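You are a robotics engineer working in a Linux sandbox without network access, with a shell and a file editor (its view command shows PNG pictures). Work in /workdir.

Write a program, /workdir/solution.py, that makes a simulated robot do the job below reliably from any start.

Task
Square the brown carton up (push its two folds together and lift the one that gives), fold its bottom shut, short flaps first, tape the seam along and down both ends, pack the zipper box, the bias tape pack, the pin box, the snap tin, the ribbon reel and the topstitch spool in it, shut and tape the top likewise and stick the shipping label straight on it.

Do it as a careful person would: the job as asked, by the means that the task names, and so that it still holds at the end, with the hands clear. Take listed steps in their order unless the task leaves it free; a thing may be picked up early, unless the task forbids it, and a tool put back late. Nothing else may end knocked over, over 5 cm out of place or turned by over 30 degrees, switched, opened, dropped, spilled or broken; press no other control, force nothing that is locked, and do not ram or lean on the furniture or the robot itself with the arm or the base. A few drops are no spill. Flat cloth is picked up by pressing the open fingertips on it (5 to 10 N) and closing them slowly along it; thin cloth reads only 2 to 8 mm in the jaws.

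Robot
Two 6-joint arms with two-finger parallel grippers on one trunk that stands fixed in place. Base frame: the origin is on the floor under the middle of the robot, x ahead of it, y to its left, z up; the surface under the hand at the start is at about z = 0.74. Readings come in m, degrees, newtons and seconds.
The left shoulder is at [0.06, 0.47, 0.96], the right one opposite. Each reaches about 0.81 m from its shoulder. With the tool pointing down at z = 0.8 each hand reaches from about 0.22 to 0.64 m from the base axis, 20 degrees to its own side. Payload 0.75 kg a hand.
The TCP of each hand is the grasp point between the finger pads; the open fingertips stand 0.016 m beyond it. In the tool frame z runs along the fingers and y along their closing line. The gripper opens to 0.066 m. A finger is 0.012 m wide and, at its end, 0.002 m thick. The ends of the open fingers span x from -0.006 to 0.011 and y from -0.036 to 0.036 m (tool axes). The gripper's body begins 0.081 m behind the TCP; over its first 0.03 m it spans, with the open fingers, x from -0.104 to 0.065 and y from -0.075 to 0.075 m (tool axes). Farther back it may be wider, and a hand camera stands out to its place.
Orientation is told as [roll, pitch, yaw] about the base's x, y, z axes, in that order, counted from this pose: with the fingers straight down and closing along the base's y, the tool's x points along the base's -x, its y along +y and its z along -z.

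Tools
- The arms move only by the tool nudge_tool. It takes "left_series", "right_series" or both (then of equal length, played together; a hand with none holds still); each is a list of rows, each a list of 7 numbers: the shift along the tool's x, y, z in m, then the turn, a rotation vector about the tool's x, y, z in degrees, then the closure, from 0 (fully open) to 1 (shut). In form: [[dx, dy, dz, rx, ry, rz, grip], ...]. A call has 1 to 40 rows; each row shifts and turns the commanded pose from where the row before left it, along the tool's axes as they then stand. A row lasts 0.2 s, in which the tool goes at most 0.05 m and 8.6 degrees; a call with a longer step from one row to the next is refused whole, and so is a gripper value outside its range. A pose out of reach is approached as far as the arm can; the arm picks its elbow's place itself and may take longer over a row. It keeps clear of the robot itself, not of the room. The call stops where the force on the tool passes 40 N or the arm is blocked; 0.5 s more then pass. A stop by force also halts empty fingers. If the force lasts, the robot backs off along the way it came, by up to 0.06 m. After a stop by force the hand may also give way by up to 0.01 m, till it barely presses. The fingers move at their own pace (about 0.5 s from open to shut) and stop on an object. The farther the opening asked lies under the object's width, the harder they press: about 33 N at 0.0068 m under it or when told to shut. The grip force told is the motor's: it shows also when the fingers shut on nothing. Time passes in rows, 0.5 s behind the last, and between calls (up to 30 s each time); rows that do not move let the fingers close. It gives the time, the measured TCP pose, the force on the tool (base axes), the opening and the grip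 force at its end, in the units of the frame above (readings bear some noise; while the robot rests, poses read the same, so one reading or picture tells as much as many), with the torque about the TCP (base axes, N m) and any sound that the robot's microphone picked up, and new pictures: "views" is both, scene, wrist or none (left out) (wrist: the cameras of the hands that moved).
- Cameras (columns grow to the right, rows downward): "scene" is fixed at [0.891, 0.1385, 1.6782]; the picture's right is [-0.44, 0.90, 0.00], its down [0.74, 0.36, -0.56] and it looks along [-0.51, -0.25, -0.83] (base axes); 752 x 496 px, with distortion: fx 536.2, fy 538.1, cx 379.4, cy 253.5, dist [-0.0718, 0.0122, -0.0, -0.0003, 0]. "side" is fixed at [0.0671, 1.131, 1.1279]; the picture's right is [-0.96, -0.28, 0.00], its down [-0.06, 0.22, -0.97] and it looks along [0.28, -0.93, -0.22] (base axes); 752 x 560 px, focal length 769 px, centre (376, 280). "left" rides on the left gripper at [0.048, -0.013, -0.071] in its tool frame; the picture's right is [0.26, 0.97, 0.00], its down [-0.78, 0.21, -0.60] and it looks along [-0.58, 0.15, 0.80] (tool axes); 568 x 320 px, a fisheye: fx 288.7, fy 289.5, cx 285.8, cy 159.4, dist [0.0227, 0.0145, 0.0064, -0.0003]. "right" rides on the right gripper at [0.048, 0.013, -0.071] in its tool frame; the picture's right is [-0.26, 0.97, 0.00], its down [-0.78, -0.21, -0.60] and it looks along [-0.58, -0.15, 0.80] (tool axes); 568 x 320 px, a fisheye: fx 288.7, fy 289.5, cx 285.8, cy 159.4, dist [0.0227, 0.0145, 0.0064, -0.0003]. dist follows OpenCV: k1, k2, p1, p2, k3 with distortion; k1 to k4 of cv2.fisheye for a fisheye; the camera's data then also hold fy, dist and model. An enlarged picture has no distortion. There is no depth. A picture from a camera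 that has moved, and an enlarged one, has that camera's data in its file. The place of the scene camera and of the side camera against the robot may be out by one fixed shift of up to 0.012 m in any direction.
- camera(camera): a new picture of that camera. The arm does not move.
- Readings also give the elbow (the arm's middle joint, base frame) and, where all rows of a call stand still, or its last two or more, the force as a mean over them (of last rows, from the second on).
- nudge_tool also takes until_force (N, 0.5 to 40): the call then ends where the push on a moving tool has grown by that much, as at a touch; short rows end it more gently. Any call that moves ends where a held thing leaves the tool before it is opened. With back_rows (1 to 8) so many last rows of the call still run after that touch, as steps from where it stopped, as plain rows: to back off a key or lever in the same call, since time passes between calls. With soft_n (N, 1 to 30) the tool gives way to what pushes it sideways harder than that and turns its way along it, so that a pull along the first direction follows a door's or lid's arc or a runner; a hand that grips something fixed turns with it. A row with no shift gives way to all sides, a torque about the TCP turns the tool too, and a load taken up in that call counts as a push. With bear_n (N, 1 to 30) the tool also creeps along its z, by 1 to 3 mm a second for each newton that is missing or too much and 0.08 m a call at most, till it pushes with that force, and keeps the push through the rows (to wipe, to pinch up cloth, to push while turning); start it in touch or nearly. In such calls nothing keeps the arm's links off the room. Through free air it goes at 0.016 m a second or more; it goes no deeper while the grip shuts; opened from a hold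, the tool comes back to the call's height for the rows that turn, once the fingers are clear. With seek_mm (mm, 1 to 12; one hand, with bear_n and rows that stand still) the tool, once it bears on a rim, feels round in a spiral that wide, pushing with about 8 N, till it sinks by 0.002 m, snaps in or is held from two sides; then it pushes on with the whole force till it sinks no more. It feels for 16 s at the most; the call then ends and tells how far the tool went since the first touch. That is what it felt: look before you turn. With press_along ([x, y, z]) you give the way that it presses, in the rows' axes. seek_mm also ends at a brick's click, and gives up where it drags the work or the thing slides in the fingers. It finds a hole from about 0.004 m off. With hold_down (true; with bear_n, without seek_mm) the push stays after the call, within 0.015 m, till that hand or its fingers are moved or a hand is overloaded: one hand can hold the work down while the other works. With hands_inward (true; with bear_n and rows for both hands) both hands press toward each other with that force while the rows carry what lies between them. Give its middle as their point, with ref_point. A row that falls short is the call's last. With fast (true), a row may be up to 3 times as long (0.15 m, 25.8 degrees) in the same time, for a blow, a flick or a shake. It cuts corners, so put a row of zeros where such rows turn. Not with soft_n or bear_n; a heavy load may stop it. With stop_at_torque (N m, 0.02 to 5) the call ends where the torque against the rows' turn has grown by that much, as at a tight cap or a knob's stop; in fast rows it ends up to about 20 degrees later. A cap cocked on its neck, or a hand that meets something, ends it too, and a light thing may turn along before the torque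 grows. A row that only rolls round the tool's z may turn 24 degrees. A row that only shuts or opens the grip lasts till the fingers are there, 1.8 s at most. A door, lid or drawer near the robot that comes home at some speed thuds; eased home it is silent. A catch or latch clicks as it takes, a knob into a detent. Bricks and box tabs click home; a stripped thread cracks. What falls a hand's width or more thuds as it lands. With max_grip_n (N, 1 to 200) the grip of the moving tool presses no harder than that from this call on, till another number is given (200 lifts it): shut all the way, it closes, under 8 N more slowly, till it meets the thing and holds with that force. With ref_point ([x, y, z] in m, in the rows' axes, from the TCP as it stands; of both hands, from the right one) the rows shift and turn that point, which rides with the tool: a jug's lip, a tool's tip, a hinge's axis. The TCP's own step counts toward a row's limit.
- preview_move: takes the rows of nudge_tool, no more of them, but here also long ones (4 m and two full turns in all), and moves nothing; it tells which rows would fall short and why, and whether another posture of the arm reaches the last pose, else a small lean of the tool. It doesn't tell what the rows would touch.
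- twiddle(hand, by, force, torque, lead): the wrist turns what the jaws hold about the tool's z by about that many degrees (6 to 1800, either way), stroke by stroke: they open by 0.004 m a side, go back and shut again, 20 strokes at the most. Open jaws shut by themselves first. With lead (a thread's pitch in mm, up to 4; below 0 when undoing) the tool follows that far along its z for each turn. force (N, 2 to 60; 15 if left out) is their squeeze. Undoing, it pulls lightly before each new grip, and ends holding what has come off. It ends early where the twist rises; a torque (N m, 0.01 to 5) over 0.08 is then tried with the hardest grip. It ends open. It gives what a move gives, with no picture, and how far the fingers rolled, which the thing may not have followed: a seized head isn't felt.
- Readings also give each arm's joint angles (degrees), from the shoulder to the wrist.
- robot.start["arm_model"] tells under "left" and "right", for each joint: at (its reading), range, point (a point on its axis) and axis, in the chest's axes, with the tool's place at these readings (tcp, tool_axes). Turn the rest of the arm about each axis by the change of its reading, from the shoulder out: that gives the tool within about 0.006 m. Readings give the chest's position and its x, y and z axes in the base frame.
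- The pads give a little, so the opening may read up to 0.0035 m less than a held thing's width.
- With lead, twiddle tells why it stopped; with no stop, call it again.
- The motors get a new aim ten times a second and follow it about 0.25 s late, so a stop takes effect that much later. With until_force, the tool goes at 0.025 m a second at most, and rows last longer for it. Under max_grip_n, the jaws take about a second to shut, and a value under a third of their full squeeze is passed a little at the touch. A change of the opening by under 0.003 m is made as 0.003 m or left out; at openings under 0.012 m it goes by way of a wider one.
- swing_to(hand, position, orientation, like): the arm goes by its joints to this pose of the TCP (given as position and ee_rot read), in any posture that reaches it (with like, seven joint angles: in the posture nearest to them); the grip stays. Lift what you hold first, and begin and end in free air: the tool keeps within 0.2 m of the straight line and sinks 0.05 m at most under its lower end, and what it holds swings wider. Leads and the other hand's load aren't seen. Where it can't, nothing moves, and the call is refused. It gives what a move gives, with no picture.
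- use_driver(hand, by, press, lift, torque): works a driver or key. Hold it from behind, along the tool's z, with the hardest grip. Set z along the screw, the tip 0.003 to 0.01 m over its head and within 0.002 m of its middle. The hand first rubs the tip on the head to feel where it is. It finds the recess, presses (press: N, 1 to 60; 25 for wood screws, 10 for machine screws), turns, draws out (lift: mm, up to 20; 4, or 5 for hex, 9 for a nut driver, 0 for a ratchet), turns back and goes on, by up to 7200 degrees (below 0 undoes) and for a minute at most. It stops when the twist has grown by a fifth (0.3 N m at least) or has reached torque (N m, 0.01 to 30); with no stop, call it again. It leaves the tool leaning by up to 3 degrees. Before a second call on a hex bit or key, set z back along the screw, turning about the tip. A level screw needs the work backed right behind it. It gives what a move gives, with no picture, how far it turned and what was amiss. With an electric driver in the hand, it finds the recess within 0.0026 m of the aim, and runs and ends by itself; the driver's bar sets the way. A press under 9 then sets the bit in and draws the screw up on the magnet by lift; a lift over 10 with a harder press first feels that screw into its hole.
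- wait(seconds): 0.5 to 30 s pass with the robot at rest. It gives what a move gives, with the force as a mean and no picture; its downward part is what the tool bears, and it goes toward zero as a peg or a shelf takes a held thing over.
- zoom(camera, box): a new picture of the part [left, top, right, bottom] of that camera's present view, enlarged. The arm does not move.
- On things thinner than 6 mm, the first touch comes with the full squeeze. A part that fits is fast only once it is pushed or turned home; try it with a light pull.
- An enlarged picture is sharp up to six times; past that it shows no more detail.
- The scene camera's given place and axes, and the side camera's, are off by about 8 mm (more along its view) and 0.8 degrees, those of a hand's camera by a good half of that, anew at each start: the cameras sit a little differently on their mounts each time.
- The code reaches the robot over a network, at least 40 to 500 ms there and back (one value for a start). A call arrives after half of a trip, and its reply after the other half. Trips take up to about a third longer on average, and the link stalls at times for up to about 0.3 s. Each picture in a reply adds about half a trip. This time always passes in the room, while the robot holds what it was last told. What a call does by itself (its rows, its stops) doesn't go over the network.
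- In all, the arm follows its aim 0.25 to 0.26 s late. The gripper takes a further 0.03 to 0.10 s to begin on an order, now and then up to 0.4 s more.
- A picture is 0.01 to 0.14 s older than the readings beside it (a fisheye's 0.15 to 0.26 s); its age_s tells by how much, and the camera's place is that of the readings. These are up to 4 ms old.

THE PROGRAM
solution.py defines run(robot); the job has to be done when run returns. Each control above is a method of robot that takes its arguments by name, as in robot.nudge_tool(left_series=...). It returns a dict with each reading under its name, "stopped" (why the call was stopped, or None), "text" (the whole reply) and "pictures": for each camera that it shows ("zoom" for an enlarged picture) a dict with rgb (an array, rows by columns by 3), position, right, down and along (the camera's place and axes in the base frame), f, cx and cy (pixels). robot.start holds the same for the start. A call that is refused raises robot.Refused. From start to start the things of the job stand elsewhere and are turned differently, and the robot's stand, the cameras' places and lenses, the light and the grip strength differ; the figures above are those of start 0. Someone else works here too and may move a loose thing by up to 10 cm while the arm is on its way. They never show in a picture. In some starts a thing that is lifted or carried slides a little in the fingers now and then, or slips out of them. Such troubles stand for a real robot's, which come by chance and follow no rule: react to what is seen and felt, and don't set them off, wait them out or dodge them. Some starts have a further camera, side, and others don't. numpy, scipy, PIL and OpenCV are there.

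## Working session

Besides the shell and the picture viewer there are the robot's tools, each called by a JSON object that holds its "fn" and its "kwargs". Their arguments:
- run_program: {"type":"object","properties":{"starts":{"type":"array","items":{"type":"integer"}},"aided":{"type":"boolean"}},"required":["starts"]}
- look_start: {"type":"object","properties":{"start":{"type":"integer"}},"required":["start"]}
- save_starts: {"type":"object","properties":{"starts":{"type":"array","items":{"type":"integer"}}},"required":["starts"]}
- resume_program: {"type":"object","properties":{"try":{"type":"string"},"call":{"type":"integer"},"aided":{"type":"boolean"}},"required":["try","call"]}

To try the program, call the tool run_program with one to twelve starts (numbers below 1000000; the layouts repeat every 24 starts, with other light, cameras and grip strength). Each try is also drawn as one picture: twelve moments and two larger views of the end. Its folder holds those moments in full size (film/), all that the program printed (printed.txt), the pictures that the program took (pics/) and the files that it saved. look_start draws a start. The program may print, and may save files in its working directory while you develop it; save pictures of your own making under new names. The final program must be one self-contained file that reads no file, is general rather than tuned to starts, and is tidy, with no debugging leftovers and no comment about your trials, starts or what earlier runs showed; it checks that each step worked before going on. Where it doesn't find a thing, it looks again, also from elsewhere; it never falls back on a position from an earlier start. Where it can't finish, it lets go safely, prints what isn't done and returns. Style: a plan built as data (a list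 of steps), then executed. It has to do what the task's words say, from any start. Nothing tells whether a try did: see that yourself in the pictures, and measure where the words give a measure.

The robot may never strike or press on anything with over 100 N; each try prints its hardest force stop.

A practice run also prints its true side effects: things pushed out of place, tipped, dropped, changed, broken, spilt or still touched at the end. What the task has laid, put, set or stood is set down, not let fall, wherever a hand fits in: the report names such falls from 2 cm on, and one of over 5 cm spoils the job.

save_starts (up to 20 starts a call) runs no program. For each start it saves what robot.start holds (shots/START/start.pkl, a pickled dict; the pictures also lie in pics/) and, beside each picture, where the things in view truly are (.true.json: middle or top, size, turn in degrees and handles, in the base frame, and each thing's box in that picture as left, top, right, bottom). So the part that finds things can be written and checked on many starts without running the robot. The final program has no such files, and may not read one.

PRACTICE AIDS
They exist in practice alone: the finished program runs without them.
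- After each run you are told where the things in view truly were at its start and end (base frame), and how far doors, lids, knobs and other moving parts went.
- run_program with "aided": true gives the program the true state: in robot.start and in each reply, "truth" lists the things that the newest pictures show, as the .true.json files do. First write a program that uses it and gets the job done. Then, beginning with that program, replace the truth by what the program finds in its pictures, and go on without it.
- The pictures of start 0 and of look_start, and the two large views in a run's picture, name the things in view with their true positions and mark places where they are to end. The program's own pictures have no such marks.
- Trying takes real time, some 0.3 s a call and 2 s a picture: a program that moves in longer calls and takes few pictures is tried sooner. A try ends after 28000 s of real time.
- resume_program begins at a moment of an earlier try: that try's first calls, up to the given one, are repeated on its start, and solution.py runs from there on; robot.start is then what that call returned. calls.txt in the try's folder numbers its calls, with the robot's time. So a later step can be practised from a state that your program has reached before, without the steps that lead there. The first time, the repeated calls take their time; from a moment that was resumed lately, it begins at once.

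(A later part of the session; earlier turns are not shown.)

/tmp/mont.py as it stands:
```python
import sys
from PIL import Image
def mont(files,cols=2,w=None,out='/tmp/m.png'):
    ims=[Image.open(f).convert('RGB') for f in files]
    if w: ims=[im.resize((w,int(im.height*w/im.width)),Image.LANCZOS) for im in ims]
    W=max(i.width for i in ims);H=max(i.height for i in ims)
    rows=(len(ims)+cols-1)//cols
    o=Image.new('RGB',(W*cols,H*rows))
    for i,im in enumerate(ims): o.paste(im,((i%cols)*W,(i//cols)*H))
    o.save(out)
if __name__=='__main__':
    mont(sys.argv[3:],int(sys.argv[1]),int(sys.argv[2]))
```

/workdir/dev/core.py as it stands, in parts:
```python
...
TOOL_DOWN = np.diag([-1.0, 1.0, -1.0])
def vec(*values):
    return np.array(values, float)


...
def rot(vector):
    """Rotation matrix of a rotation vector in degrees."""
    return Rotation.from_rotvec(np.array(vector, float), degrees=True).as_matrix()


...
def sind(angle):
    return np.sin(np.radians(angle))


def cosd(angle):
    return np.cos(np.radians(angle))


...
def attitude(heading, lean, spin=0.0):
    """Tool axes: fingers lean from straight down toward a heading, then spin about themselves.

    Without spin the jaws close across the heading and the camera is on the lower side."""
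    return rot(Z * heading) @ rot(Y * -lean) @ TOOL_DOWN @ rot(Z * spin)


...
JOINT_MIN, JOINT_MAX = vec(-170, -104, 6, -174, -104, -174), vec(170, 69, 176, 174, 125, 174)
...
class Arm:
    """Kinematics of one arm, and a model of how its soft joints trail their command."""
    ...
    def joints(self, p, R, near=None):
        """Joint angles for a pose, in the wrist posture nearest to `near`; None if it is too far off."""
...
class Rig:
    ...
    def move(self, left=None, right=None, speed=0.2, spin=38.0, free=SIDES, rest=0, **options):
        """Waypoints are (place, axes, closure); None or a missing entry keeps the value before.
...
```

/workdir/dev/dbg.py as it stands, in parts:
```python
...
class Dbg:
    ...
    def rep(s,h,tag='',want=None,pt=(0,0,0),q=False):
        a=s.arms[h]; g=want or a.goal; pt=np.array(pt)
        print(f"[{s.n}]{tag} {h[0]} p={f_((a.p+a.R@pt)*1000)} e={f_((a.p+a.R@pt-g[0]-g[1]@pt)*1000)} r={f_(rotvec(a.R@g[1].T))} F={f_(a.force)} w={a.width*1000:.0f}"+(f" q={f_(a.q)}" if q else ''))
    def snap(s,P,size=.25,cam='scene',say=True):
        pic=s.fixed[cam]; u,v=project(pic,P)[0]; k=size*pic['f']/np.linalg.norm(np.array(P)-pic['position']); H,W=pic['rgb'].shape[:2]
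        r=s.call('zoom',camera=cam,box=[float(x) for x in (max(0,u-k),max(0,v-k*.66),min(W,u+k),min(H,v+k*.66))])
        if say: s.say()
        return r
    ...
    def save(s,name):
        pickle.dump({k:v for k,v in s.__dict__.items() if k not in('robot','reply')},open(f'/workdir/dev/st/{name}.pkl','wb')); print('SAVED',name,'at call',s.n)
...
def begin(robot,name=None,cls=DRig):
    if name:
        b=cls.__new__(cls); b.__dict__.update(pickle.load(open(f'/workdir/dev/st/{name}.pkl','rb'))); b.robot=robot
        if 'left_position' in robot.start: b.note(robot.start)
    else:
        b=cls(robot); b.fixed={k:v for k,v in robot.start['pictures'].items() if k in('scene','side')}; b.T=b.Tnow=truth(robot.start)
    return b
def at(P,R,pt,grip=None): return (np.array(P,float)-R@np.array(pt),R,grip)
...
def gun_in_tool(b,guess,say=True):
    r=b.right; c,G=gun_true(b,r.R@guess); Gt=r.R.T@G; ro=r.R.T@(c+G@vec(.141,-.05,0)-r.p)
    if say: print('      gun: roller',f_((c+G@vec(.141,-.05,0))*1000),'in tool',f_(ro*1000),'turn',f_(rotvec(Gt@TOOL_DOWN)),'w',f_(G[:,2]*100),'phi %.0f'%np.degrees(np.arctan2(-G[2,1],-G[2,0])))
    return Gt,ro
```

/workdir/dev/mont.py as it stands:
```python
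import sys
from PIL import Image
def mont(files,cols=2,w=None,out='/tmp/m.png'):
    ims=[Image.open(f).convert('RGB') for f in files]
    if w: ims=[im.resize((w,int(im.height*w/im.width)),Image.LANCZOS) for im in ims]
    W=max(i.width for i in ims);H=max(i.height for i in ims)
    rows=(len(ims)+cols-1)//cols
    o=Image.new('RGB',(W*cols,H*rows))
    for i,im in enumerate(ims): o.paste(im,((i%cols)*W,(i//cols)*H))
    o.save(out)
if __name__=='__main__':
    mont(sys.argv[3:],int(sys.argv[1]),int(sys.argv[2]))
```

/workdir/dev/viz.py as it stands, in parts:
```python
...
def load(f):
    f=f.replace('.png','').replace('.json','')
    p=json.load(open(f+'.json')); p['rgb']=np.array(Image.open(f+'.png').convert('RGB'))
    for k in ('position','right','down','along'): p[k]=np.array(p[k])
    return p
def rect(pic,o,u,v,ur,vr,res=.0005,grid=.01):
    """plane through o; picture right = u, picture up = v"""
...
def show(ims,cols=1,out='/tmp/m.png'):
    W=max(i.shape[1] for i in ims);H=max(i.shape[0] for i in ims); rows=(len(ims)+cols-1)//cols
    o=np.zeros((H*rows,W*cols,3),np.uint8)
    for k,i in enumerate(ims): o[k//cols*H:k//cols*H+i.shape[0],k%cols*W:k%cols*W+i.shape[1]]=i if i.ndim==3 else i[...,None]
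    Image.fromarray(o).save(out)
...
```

{"fn": "resume_program", "kwargs": {"try": "027_start23", "call": 25, "aided": true}}

```text
start 23: the program ran to its end; ended at 47 s after 9 calls; force stops 0; side effects: parcel gun is still touched; picture: runs/029_start23/film.png
truly, at the start (base frame, m): brown carton middle [0.477, -0.055, 0.742], turned -90.0 degrees; zipper box middle [0.337, 0.163, 0.754], turned -59.0 degrees; brown carton inside top [0.432, -0.055, 0.828], turned -90.0 degrees; bias tape pack middle [0.474, 0.132, 0.751], turned 70.0 degrees; pin box middle [0.558, 0.334, 0.752], turned 9.0 degrees; snap tin middle [0.445, 0.342, 0.755], turned 91.0 degrees; ribbon reel middle [0.467, 0.267, 0.754], turned 104.0 degrees; topstitch spool middle [0.377, 0.316, 0.768], turned 40.0 degrees; shipping label middle [0.672, 0.21, 0.815], turned -90.0 degrees; brown carton left bottom flap middle [0.387, -0.02, 0.749], turned to 0.0 degrees (shut 90.0, open 0.0); brown carton front bottom flap middle [0.383, -0.055, 0.742], turned to 0.0 degrees (shut 90.0, open 0.0); brown carton back bottom flap middle [0.383, -0.225, 0.752], turned to 0.0 degrees (shut 90.0, open 0.0); brown carton left wall middle [0.477, -0.02, 0.749], turned to 2.0 degrees (shut 90.0, open 0.0); brown carton right bottom flap middle [0.387, -0.26, 0.745], turned to -0.0 degrees (shut 90.0, open 0.0); brown carton back wall middle [0.477, -0.225, 0.752], turned to 178.0 degrees (shut 90.0, open 0.0); brown carton right wall middle [0.477, -0.26, 0.745], turned to 2.0 degrees (shut 90.0, open 0.0)
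truly, at the end (base frame, m): brown carton middle [0.478, -0.034, 0.742], turned -88.0 degrees; zipper box middle [0.337, 0.163, 0.754], turned -59.0 degrees; brown carton inside top [0.434, -0.036, 0.828], turned -88.0 degrees; bias tape pack middle [0.474, 0.132, 0.751], turned 70.0 degrees; pin box middle [0.558, 0.334, 0.752], turned 9.0 degrees; snap tin middle [0.445, 0.342, 0.755], turned 91.0 degrees; ribbon reel middle [0.467, 0.267, 0.754], turned 104.0 degrees; topstitch spool middle [0.377, 0.316, 0.768], turned 40.0 degrees; shipping label middle [0.672, 0.21, 0.815], turned -90.0 degrees; red tape gun middle [0.348, 0.001, 0.951], turned 0.0 degrees; brown carton left bottom flap middle [0.387, -0.002, 0.748], turned to 0.3 degrees (shut 90.0, open 0.0); brown carton front bottom flap middle [0.384, -0.037, 0.742], turned to 0.0 degrees (shut 90.0, open 0.0); brown carton left wall middle [0.477, 0.001, 0.749], turned to 2.0 degrees (shut 90.0, open 0.0); brown carton back bottom flap middle [0.389, -0.207, 0.752], turned to 0.0 degrees (shut 90.0, open 0.0); brown carton left top flap middle [0.567, 0.003, 0.749], turned to 0.0 degrees (shut 90.0, open 0.0); brown carton right bottom flap middle [0.394, -0.242, 0.745], turned to -0.0 degrees (shut 90.0, open 0.0)
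truly, parts that move: brown carton left bottom flap turns from 90 (shut) to 0 (open) degrees: 0 at the start, 0 to 0.3 on the way, 0.3 at the end; brown carton front bottom flap turns from 90 (shut) to 0 (open) degrees: 0 at the start, 0 to 0 on the way, 0 at the end; brown carton back bottom flap turns from 90 (shut) to 0 (open) degrees: 0 at the start, 0 to 0 on the way, 0 at the end; brown carton left wall turns from 90 (shut) to 0 (open) degrees: 2 at the start, 2 to 2 on the way, 2 at the end; brown carton right bottom flap turns from 90 (shut) to 0 (open) degrees: -0 at the start, -0 to -0 on the way, -0 at the end; brown carton back wall turns from 90 (shut) to 0 (open) degrees: 178 at the start, 178 to 178 on the way, 178 at the end; brown carton right wall turns from 90 (shut) to 0 (open) degrees: 2 at the start, 2 to 2 on the way, 2 at the end; brown carton left top flap turns from 90 (shut) to 0 (open) degrees: 0 at the start, 0 to 0 on the way, 0 at the end
      gun: roller 452,-171,766 in tool -171,-38,113 turn 1,34,0 w -2,-100,2 phi -1
[27]press r p=492,5,757 e=2,5,7 r=0,-1,1 F=-1,1,6 w=22
      gun: roller 492,9,762 in tool -165,-35,114 turn 2,35,-2 w 5,-100,0 phi -33
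[29]roll r p=446,0,755 e=6,0,5 r=0,-1,1 F=3,4,0 w=22
      gun: roller 449,4,763 in tool -165,-31,113 turn 3,35,-4 w 6,-100,2 phi -34
[31]roll r p=384,0,754 e=4,0,4 r=0,-1,1 F=3,4,-1 w=22
      gun: roller 387,5,763 in tool -163,-31,114 turn 2,36,-3 w 6,-100,0 phi -34
[33]lift r p=375,-3,797 e=-5,-3,-13 r=-1,1,0 F=0,1,-6 w=22
      gun: roller 376,-1,804 in tool -166,-34,112 turn 2,35,-3 w 4,-100,2 phi -30
   [34] T carton(478,-34,742 yaw -88.0 tilt 0) gun(348,1,951 yaw 0.0 tilt 89)  bb=0 fb=0 lb=0 lt=0 lw=2 rb=0
```

```bash
cd /workdir/runs/029_start23/pics; python3 /workdir/dev/mont.py 2 600 $(ls *.png | grep -v 000_ | tail -4)
```

```text
(no output)
```

View /tmp/m.png

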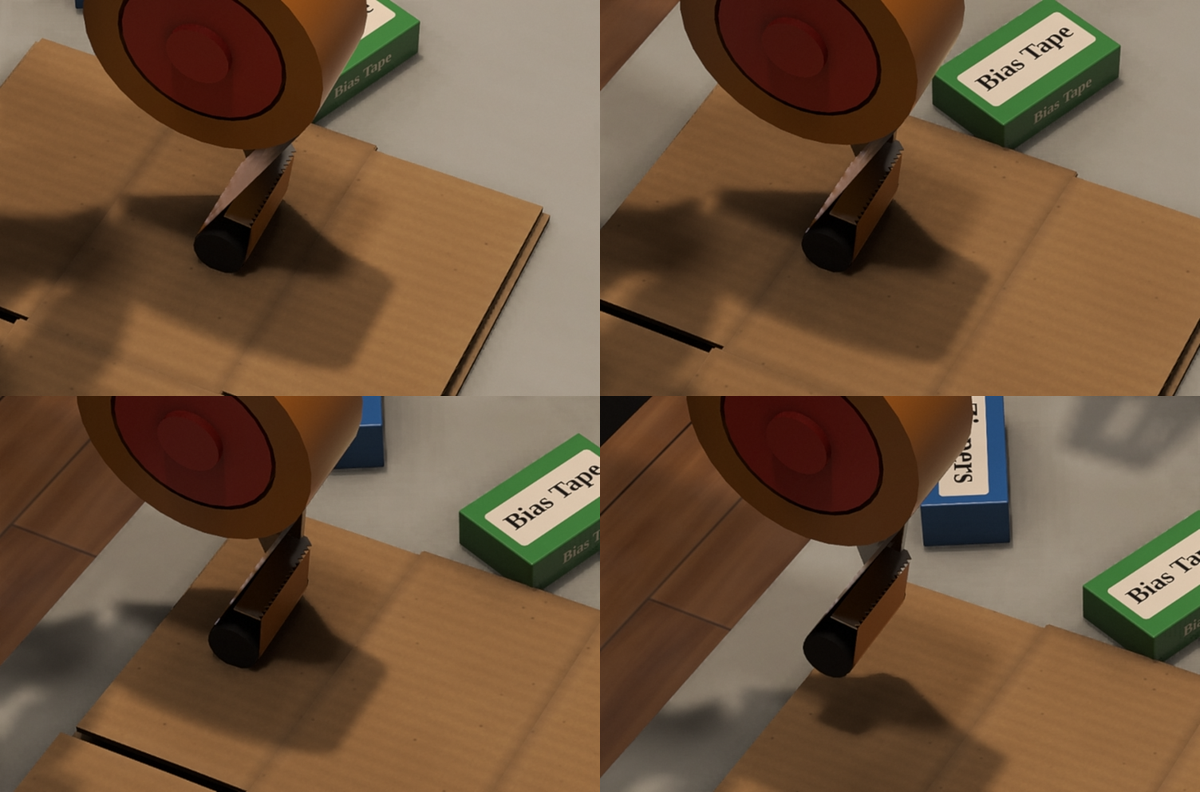

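```bash
cd /workdir
cat > /tmp/s.py <<'E'
import sys; sys.path.insert(0,'/workdir/dev')
from core import *
A=Arm('right')
def margin(xc,yc,h,gam,H,u0=-.05):
    Gt=rot(Y*gam)@TOOL_DOWN; ro=Gt@vec(.141-u0,-.033,0)
    B=rot(Z*(h-90)); t=B@-X; worst=9; near=None; Q=[]
    for s,z,phi in ((-.145,-.055,0),(-.132,0,0),(-.12,.012,-8),(-.06,.012,-25),(0,.012,-40),(.12,.012,-55),(.132,-.06,-55),(.135,-.065,-35),(.16,-.06,-35)):
        R=B@rot(Y*phi)@np.c_[-Z,X,-Y]@Gt.T; p=vec(xc,yc,H+z)+t*s-R@ro
        d=np.linalg.norm(p-.2*R[:,2]-A.shoulder); q=A.joints(p,R,near)
        worst=min(worst,.6058-d)
        if q is not None: near=q; Q.append(q); worst=min(worst,(np.minimum(q-JOINT_MIN,JOINT_MAX-q).min())*.003,(abs(q[4])-10)*.003)
    return worst
for gam in (0,35):
  for xc in (.40,.44):
    print('gam',gam,'xc',xc,' cols yc=-.05..-.25')
    for h in (30,45,60,75,90):
        print('  h',h,[ '%4d/%4d'%(1000*margin(xc,yc,h,gam,.925),1000*margin(xc,yc,h,gam,.845)) for yc in (-.05,-.1,-.15,-.2,-.25)])
E
python3 /tmp/s.py
```

```text
gam 0 xc 0.4  cols yc=-.05..-.25
  h 30 ['  -4/  -7', '-247/-228', '-235/-217', '-226/-207', '-218/-199']
  h 45 ['-214/-190', '-201/-178', '-192/-169', '-185/-162', '-180/-156']
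  h 60 ['-147/-123', '-139/-116', '-132/-110', '-128/-104', '-126/-101']
  h 75 [' -53/ -48', ' -48/ -44', ' -41/ -38', ' -32/ -30', ' -14/ -14']
  h 90 ['  33/  36', '  50/  49', '  37/  36', '  15/  15', '   2/   1']
gam 0 xc 0.44  cols yc=-.05..-.25
  h 30 ['-262/-239', '-241/-220', '-226/-205', '-214/-193', '-203/-182']
  h 45 ['-203/-176', '-187/-162', '-174/-151', '-164/-140', '-154/-129']
  h 60 ['-124/-102', '-112/ -92', '-101/ -83', ' -89/ -75', ' -74/ -65']
  h 75 [' -25/ -24', ' -16/ -16', '  -3/  -5', '  15/  11', '  25/  25']
  h 90 ['  -2/   0', '  13/  22', '  26/  34', '  32/  32', '  22/  22']
gam 35 xc 0.4  cols yc=-.05..-.25
  h 30 [' -61/ -47', '-158/-193', '-180/-217', '-196/-236', '-207/  29']
  h 45 ['-157/-196', '-177/-220', '-192/  31', '-202/  15', '-208/-269']
  h 60 ['-171/-226', '-185/-247', '-199/  -4', '-210/   6', '-218/  24']
  h 75 ['-200/  13', '-212/   4', '-219/  -7', '-220/ -19', '  32/   2']
  h 90 [' -21/  -3', ' -11/  12', ' -13/  21', '   7/   2', '  24/  -9']
gam 35 xc 0.44  cols yc=-.05..-.25
  h 30 ['-123/-171', '-148/-184', '-172/-209', '-188/-229', '-199/  31']
  h 45 ['-149/-189', '-169/-214', '-184/-234', '-195/-252', '-201/-266']
  h 60 ['-165/-223', '-184/-246', '-199/   2', '-211/  15', '-218/   3']
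  h 75 ['-204/  -2', '-217/ -11', '-224/ -15', '  16/  -3', '   8/  21']
  h 90 [' -54/ -25', ' -36/  -7', ' -22/   7', ' -11/ -18', '-245/-104']
```

```bash
cd /workdir; cat > /tmp/r.py <<'E'
import sys; sys.path.insert(0,'/workdir/dev')
from viz import *
ims=[]
for k in range(24):
    p=load(f'shots/{k}/pics/000_scene.png'); im=rect(p,[0,0,.74],[0,-1,0],[1,0,0],(-.5,.75),(.15,.95),.004,0)
    for x in (.25,.3,.6,.7): cv2.line(im,(0,int((.95-x)/.004)),(999,int((.95-x)/.004)),(0,255,255),1)
    for y in (0,.4): cv2.line(im,(int((y+.5)/.004),0),(int((y+.5)/.004),999),(255,0,255),1)
    cv2.putText(im,str(k),(2,14),0,.5,(255,255,0)); ims.append(im)
show(ims,5)
E
python3 /tmp/r.py
```

```text
(no output)
```

View /tmp/m.png

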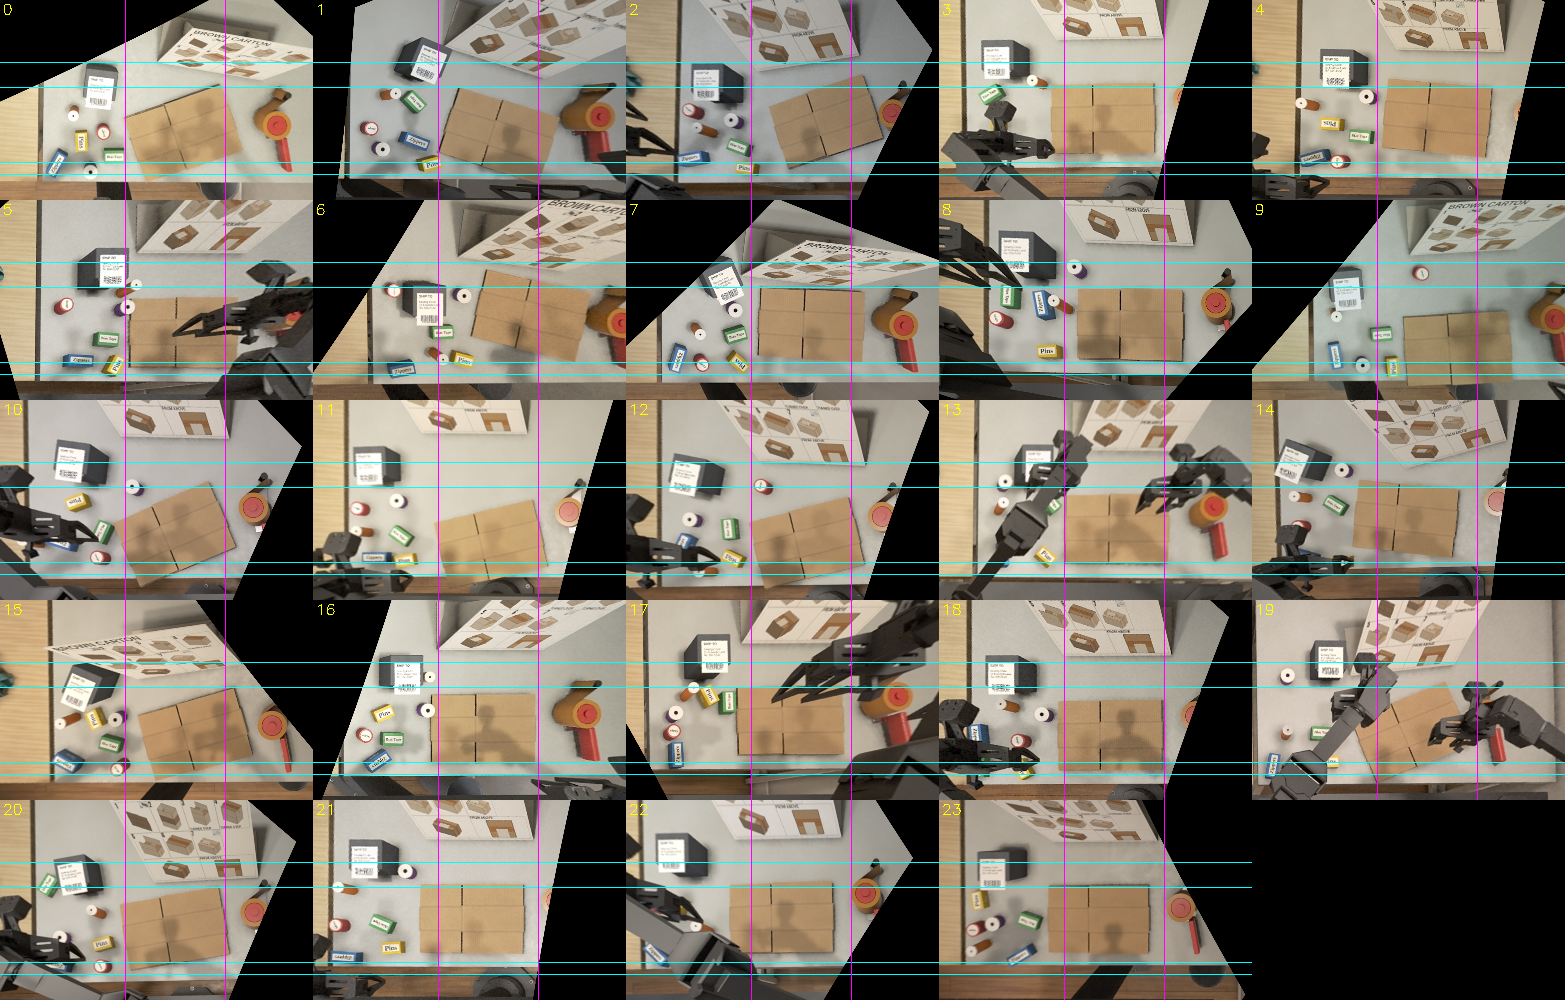

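```bash
cd /workdir
cat > solution.py <<'E'
import sys
sys.path.insert(0,'/workdir/dev')
from dbg import *
tip=vec(0,0,.016)
def clamp(c,half,alpha,beta=40):
    out={}
    for h,s in (('left',1),('right',-1)):
        R=rot(Y*-alpha)@attitude(-90*s,90-beta,0)
        out[h]=at(c+Y*s*half,R,tip,0)
    return out
def run(robot):
    b=begin(robot,'sq2'); L,Rr=b.left,b.right
    c=vec(.509,-.023,.74+.086)
    pre=clamp(c+Y*-.01,.155,50)
    b.move(left=[(L.p+vec(-.04,0,.04),),(vec(.36,.2,.95),pre['left'][1],0),pre['left']],right=[(Rr.p+vec(0,0,.08),),(Rr.p+vec(0,0,.08),pre['right'][1]),pre['right']]); b.snap(c,.3)
    b.move(**clamp(c,.118,50),speed=.05,free=()); b.rep('left','clamp',None,tip); b.rep('right','clamp',None,tip); b.snap(c,.3)
    c2=vec(.40,-.10,.74+.136)
    P=[clamp(p,.118,a) for p,a in ((c+Z*.03,50),(vec(.46,-.05,.92),30),(vec(.42,-.08,.93),0),(c2+Z*.03,-40))]
    b.move(left=[p['left'] for p in P],right=[p['right'] for p in P],speed=.1,spin=25,free=()); b.rep('left','air',None,tip); b.rep('right','air',None,tip); b.snap(c2,.3)
    b.move(**clamp(c2-Z*.004,.118,-40),speed=.05,free=()); b.move(**clamp(c2,.16,-40),speed=.05); b.snap(c2,.3)
    b.save('up')
    def flap(a,r=.06,lean=45):
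        return {h:at(c2+vec(0,s*(.118-r*sind(a)),.05+r*cosd(a)),attitude(-90*s,lean,90*-s),tip,1) for h,s in (('left',1),('right',-1))}
    def arc(A,**k):
        P=[flap(a,**k) for a in A]; b.move(left=[p['left'] for p in P],right=[p['right'] for p in P],speed=.1,free=()); b.rep('left',str(A[-1]),None,tip); b.rep('right','',None,tip); b.snap(c2+Z*.05,.25)
    arc([-40]); arc([0,20,40,60,75,90]); arc([70,50,30,10,-10]); arc([10,30,50,70,90,110],lean=40); arc([90,70,50,30,10,-10])
    b.save('short')
E
python3 dev/dry.py 23 2>&1 | tail -2
```

```text
    raise Setback(f'the {self.side} arm does not reach {np.round(p, 3)}, joints {q}')
core.Setback: the left arm does not reach [0.35  0.138 0.914], joints [  48.71     5.016  137.282 -180.747   21.659  118.53 ]
```

```bash
cd /workdir && ls dev runs | head -80 && cat solution.py
```

```text
dev:
__pycache__
core.py
dbg.py
dry.py
lib.py
mont.py
servo_fit.py
st
viz.py

runs:
003_start8
004_start8
005_start8
006_start7
007_start23
008_start23
009_start23
010_start23
011_start23
012_start23
013_start23
014_start23
015_start23
016_start23
017_start23
018_start23
019_start23
019_start7
020_start23
021_start23
022_start23
023_start23
024_start23
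025_start23
026_start23
027_start23
028_start23
029_start23
import sys
sys.path.insert(0,'/workdir/dev')
from dbg import *
tip=vec(0,0,.016)
def clamp(c,half,alpha,beta=40):
    out={}
    for h,s in (('left',1),('right',-1)):
        R=rot(Y*-alpha)@attitude(-90*s,90-beta,0)
        out[h]=at(c+Y*s*half,R,tip,0)
    return out
def run(robot):
    b=begin(robot,'sq2'); L,Rr=b.left,b.right
    c=vec(.509,-.023,.74+.086)
    pre=clamp(c+Y*-.01,.155,50)
    b.move(left=[(L.p+vec(-.04,0,.04),),(vec(.36,.2,.95),pre['left'][1],0),pre['left']],right=[(Rr.p+vec(0,0,.08),),(Rr.p+vec(0,0,.08),pre['right'][1]),pre['right']]); b.snap(c,.3)
    b.move(**clamp(c,.118,50),speed=.05,free=()); b.rep('left','clamp',None,tip); b.rep('right','clamp',None,tip); b.snap(c,.3)
    c2=vec(.40,-.10,.74+.136)
    P=[clamp(p,.118,a) for p,a in ((c+Z*.03,50),(vec(.46,-.05,.92),30),(vec(.42,-.08,.93),0),(c2+Z*.03,-40))]
    b.move(left=[p['left'] for p in P],right=[p['right'] for p in P],speed=.1,spin=25,free=()); b.rep('left','air',None,tip); b.rep('right','air',None,tip); b.snap(c2,.3)
    b.move(**clamp(c2-Z*.004,.118,-40),speed=.05,free=()); b.move(**clamp(c2,.16,-40),speed=.05); b.snap(c2,.3)
    b.save('up')
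    def flap(a,r=.06,lean=45):
        return {h:at(c2+vec(0,s*(.118-r*sind(a)),.05+r*cosd(a)),attitude(-90*s,lean,90*-s),tip,1) for h,s in (('left',1),('right',-1))}
    def arc(A,**k):
        P=[flap(a,**k) for a in A]; b.move(left=[p['left'] for p in P],right=[p['right'] for p in P],speed=.1,free=()); b.rep('left',str(A[-1]),None,tip); b.rep('right','',None,tip); b.snap(c2+Z*.05,.25)
    arc([-40]); arc([0,20,40,60,75,90]); arc([70,50,30,10,-10]); arc([10,30,50,70,90,110],lean=40); arc([90,70,50,30,10,-10])
    b.save('short')
```

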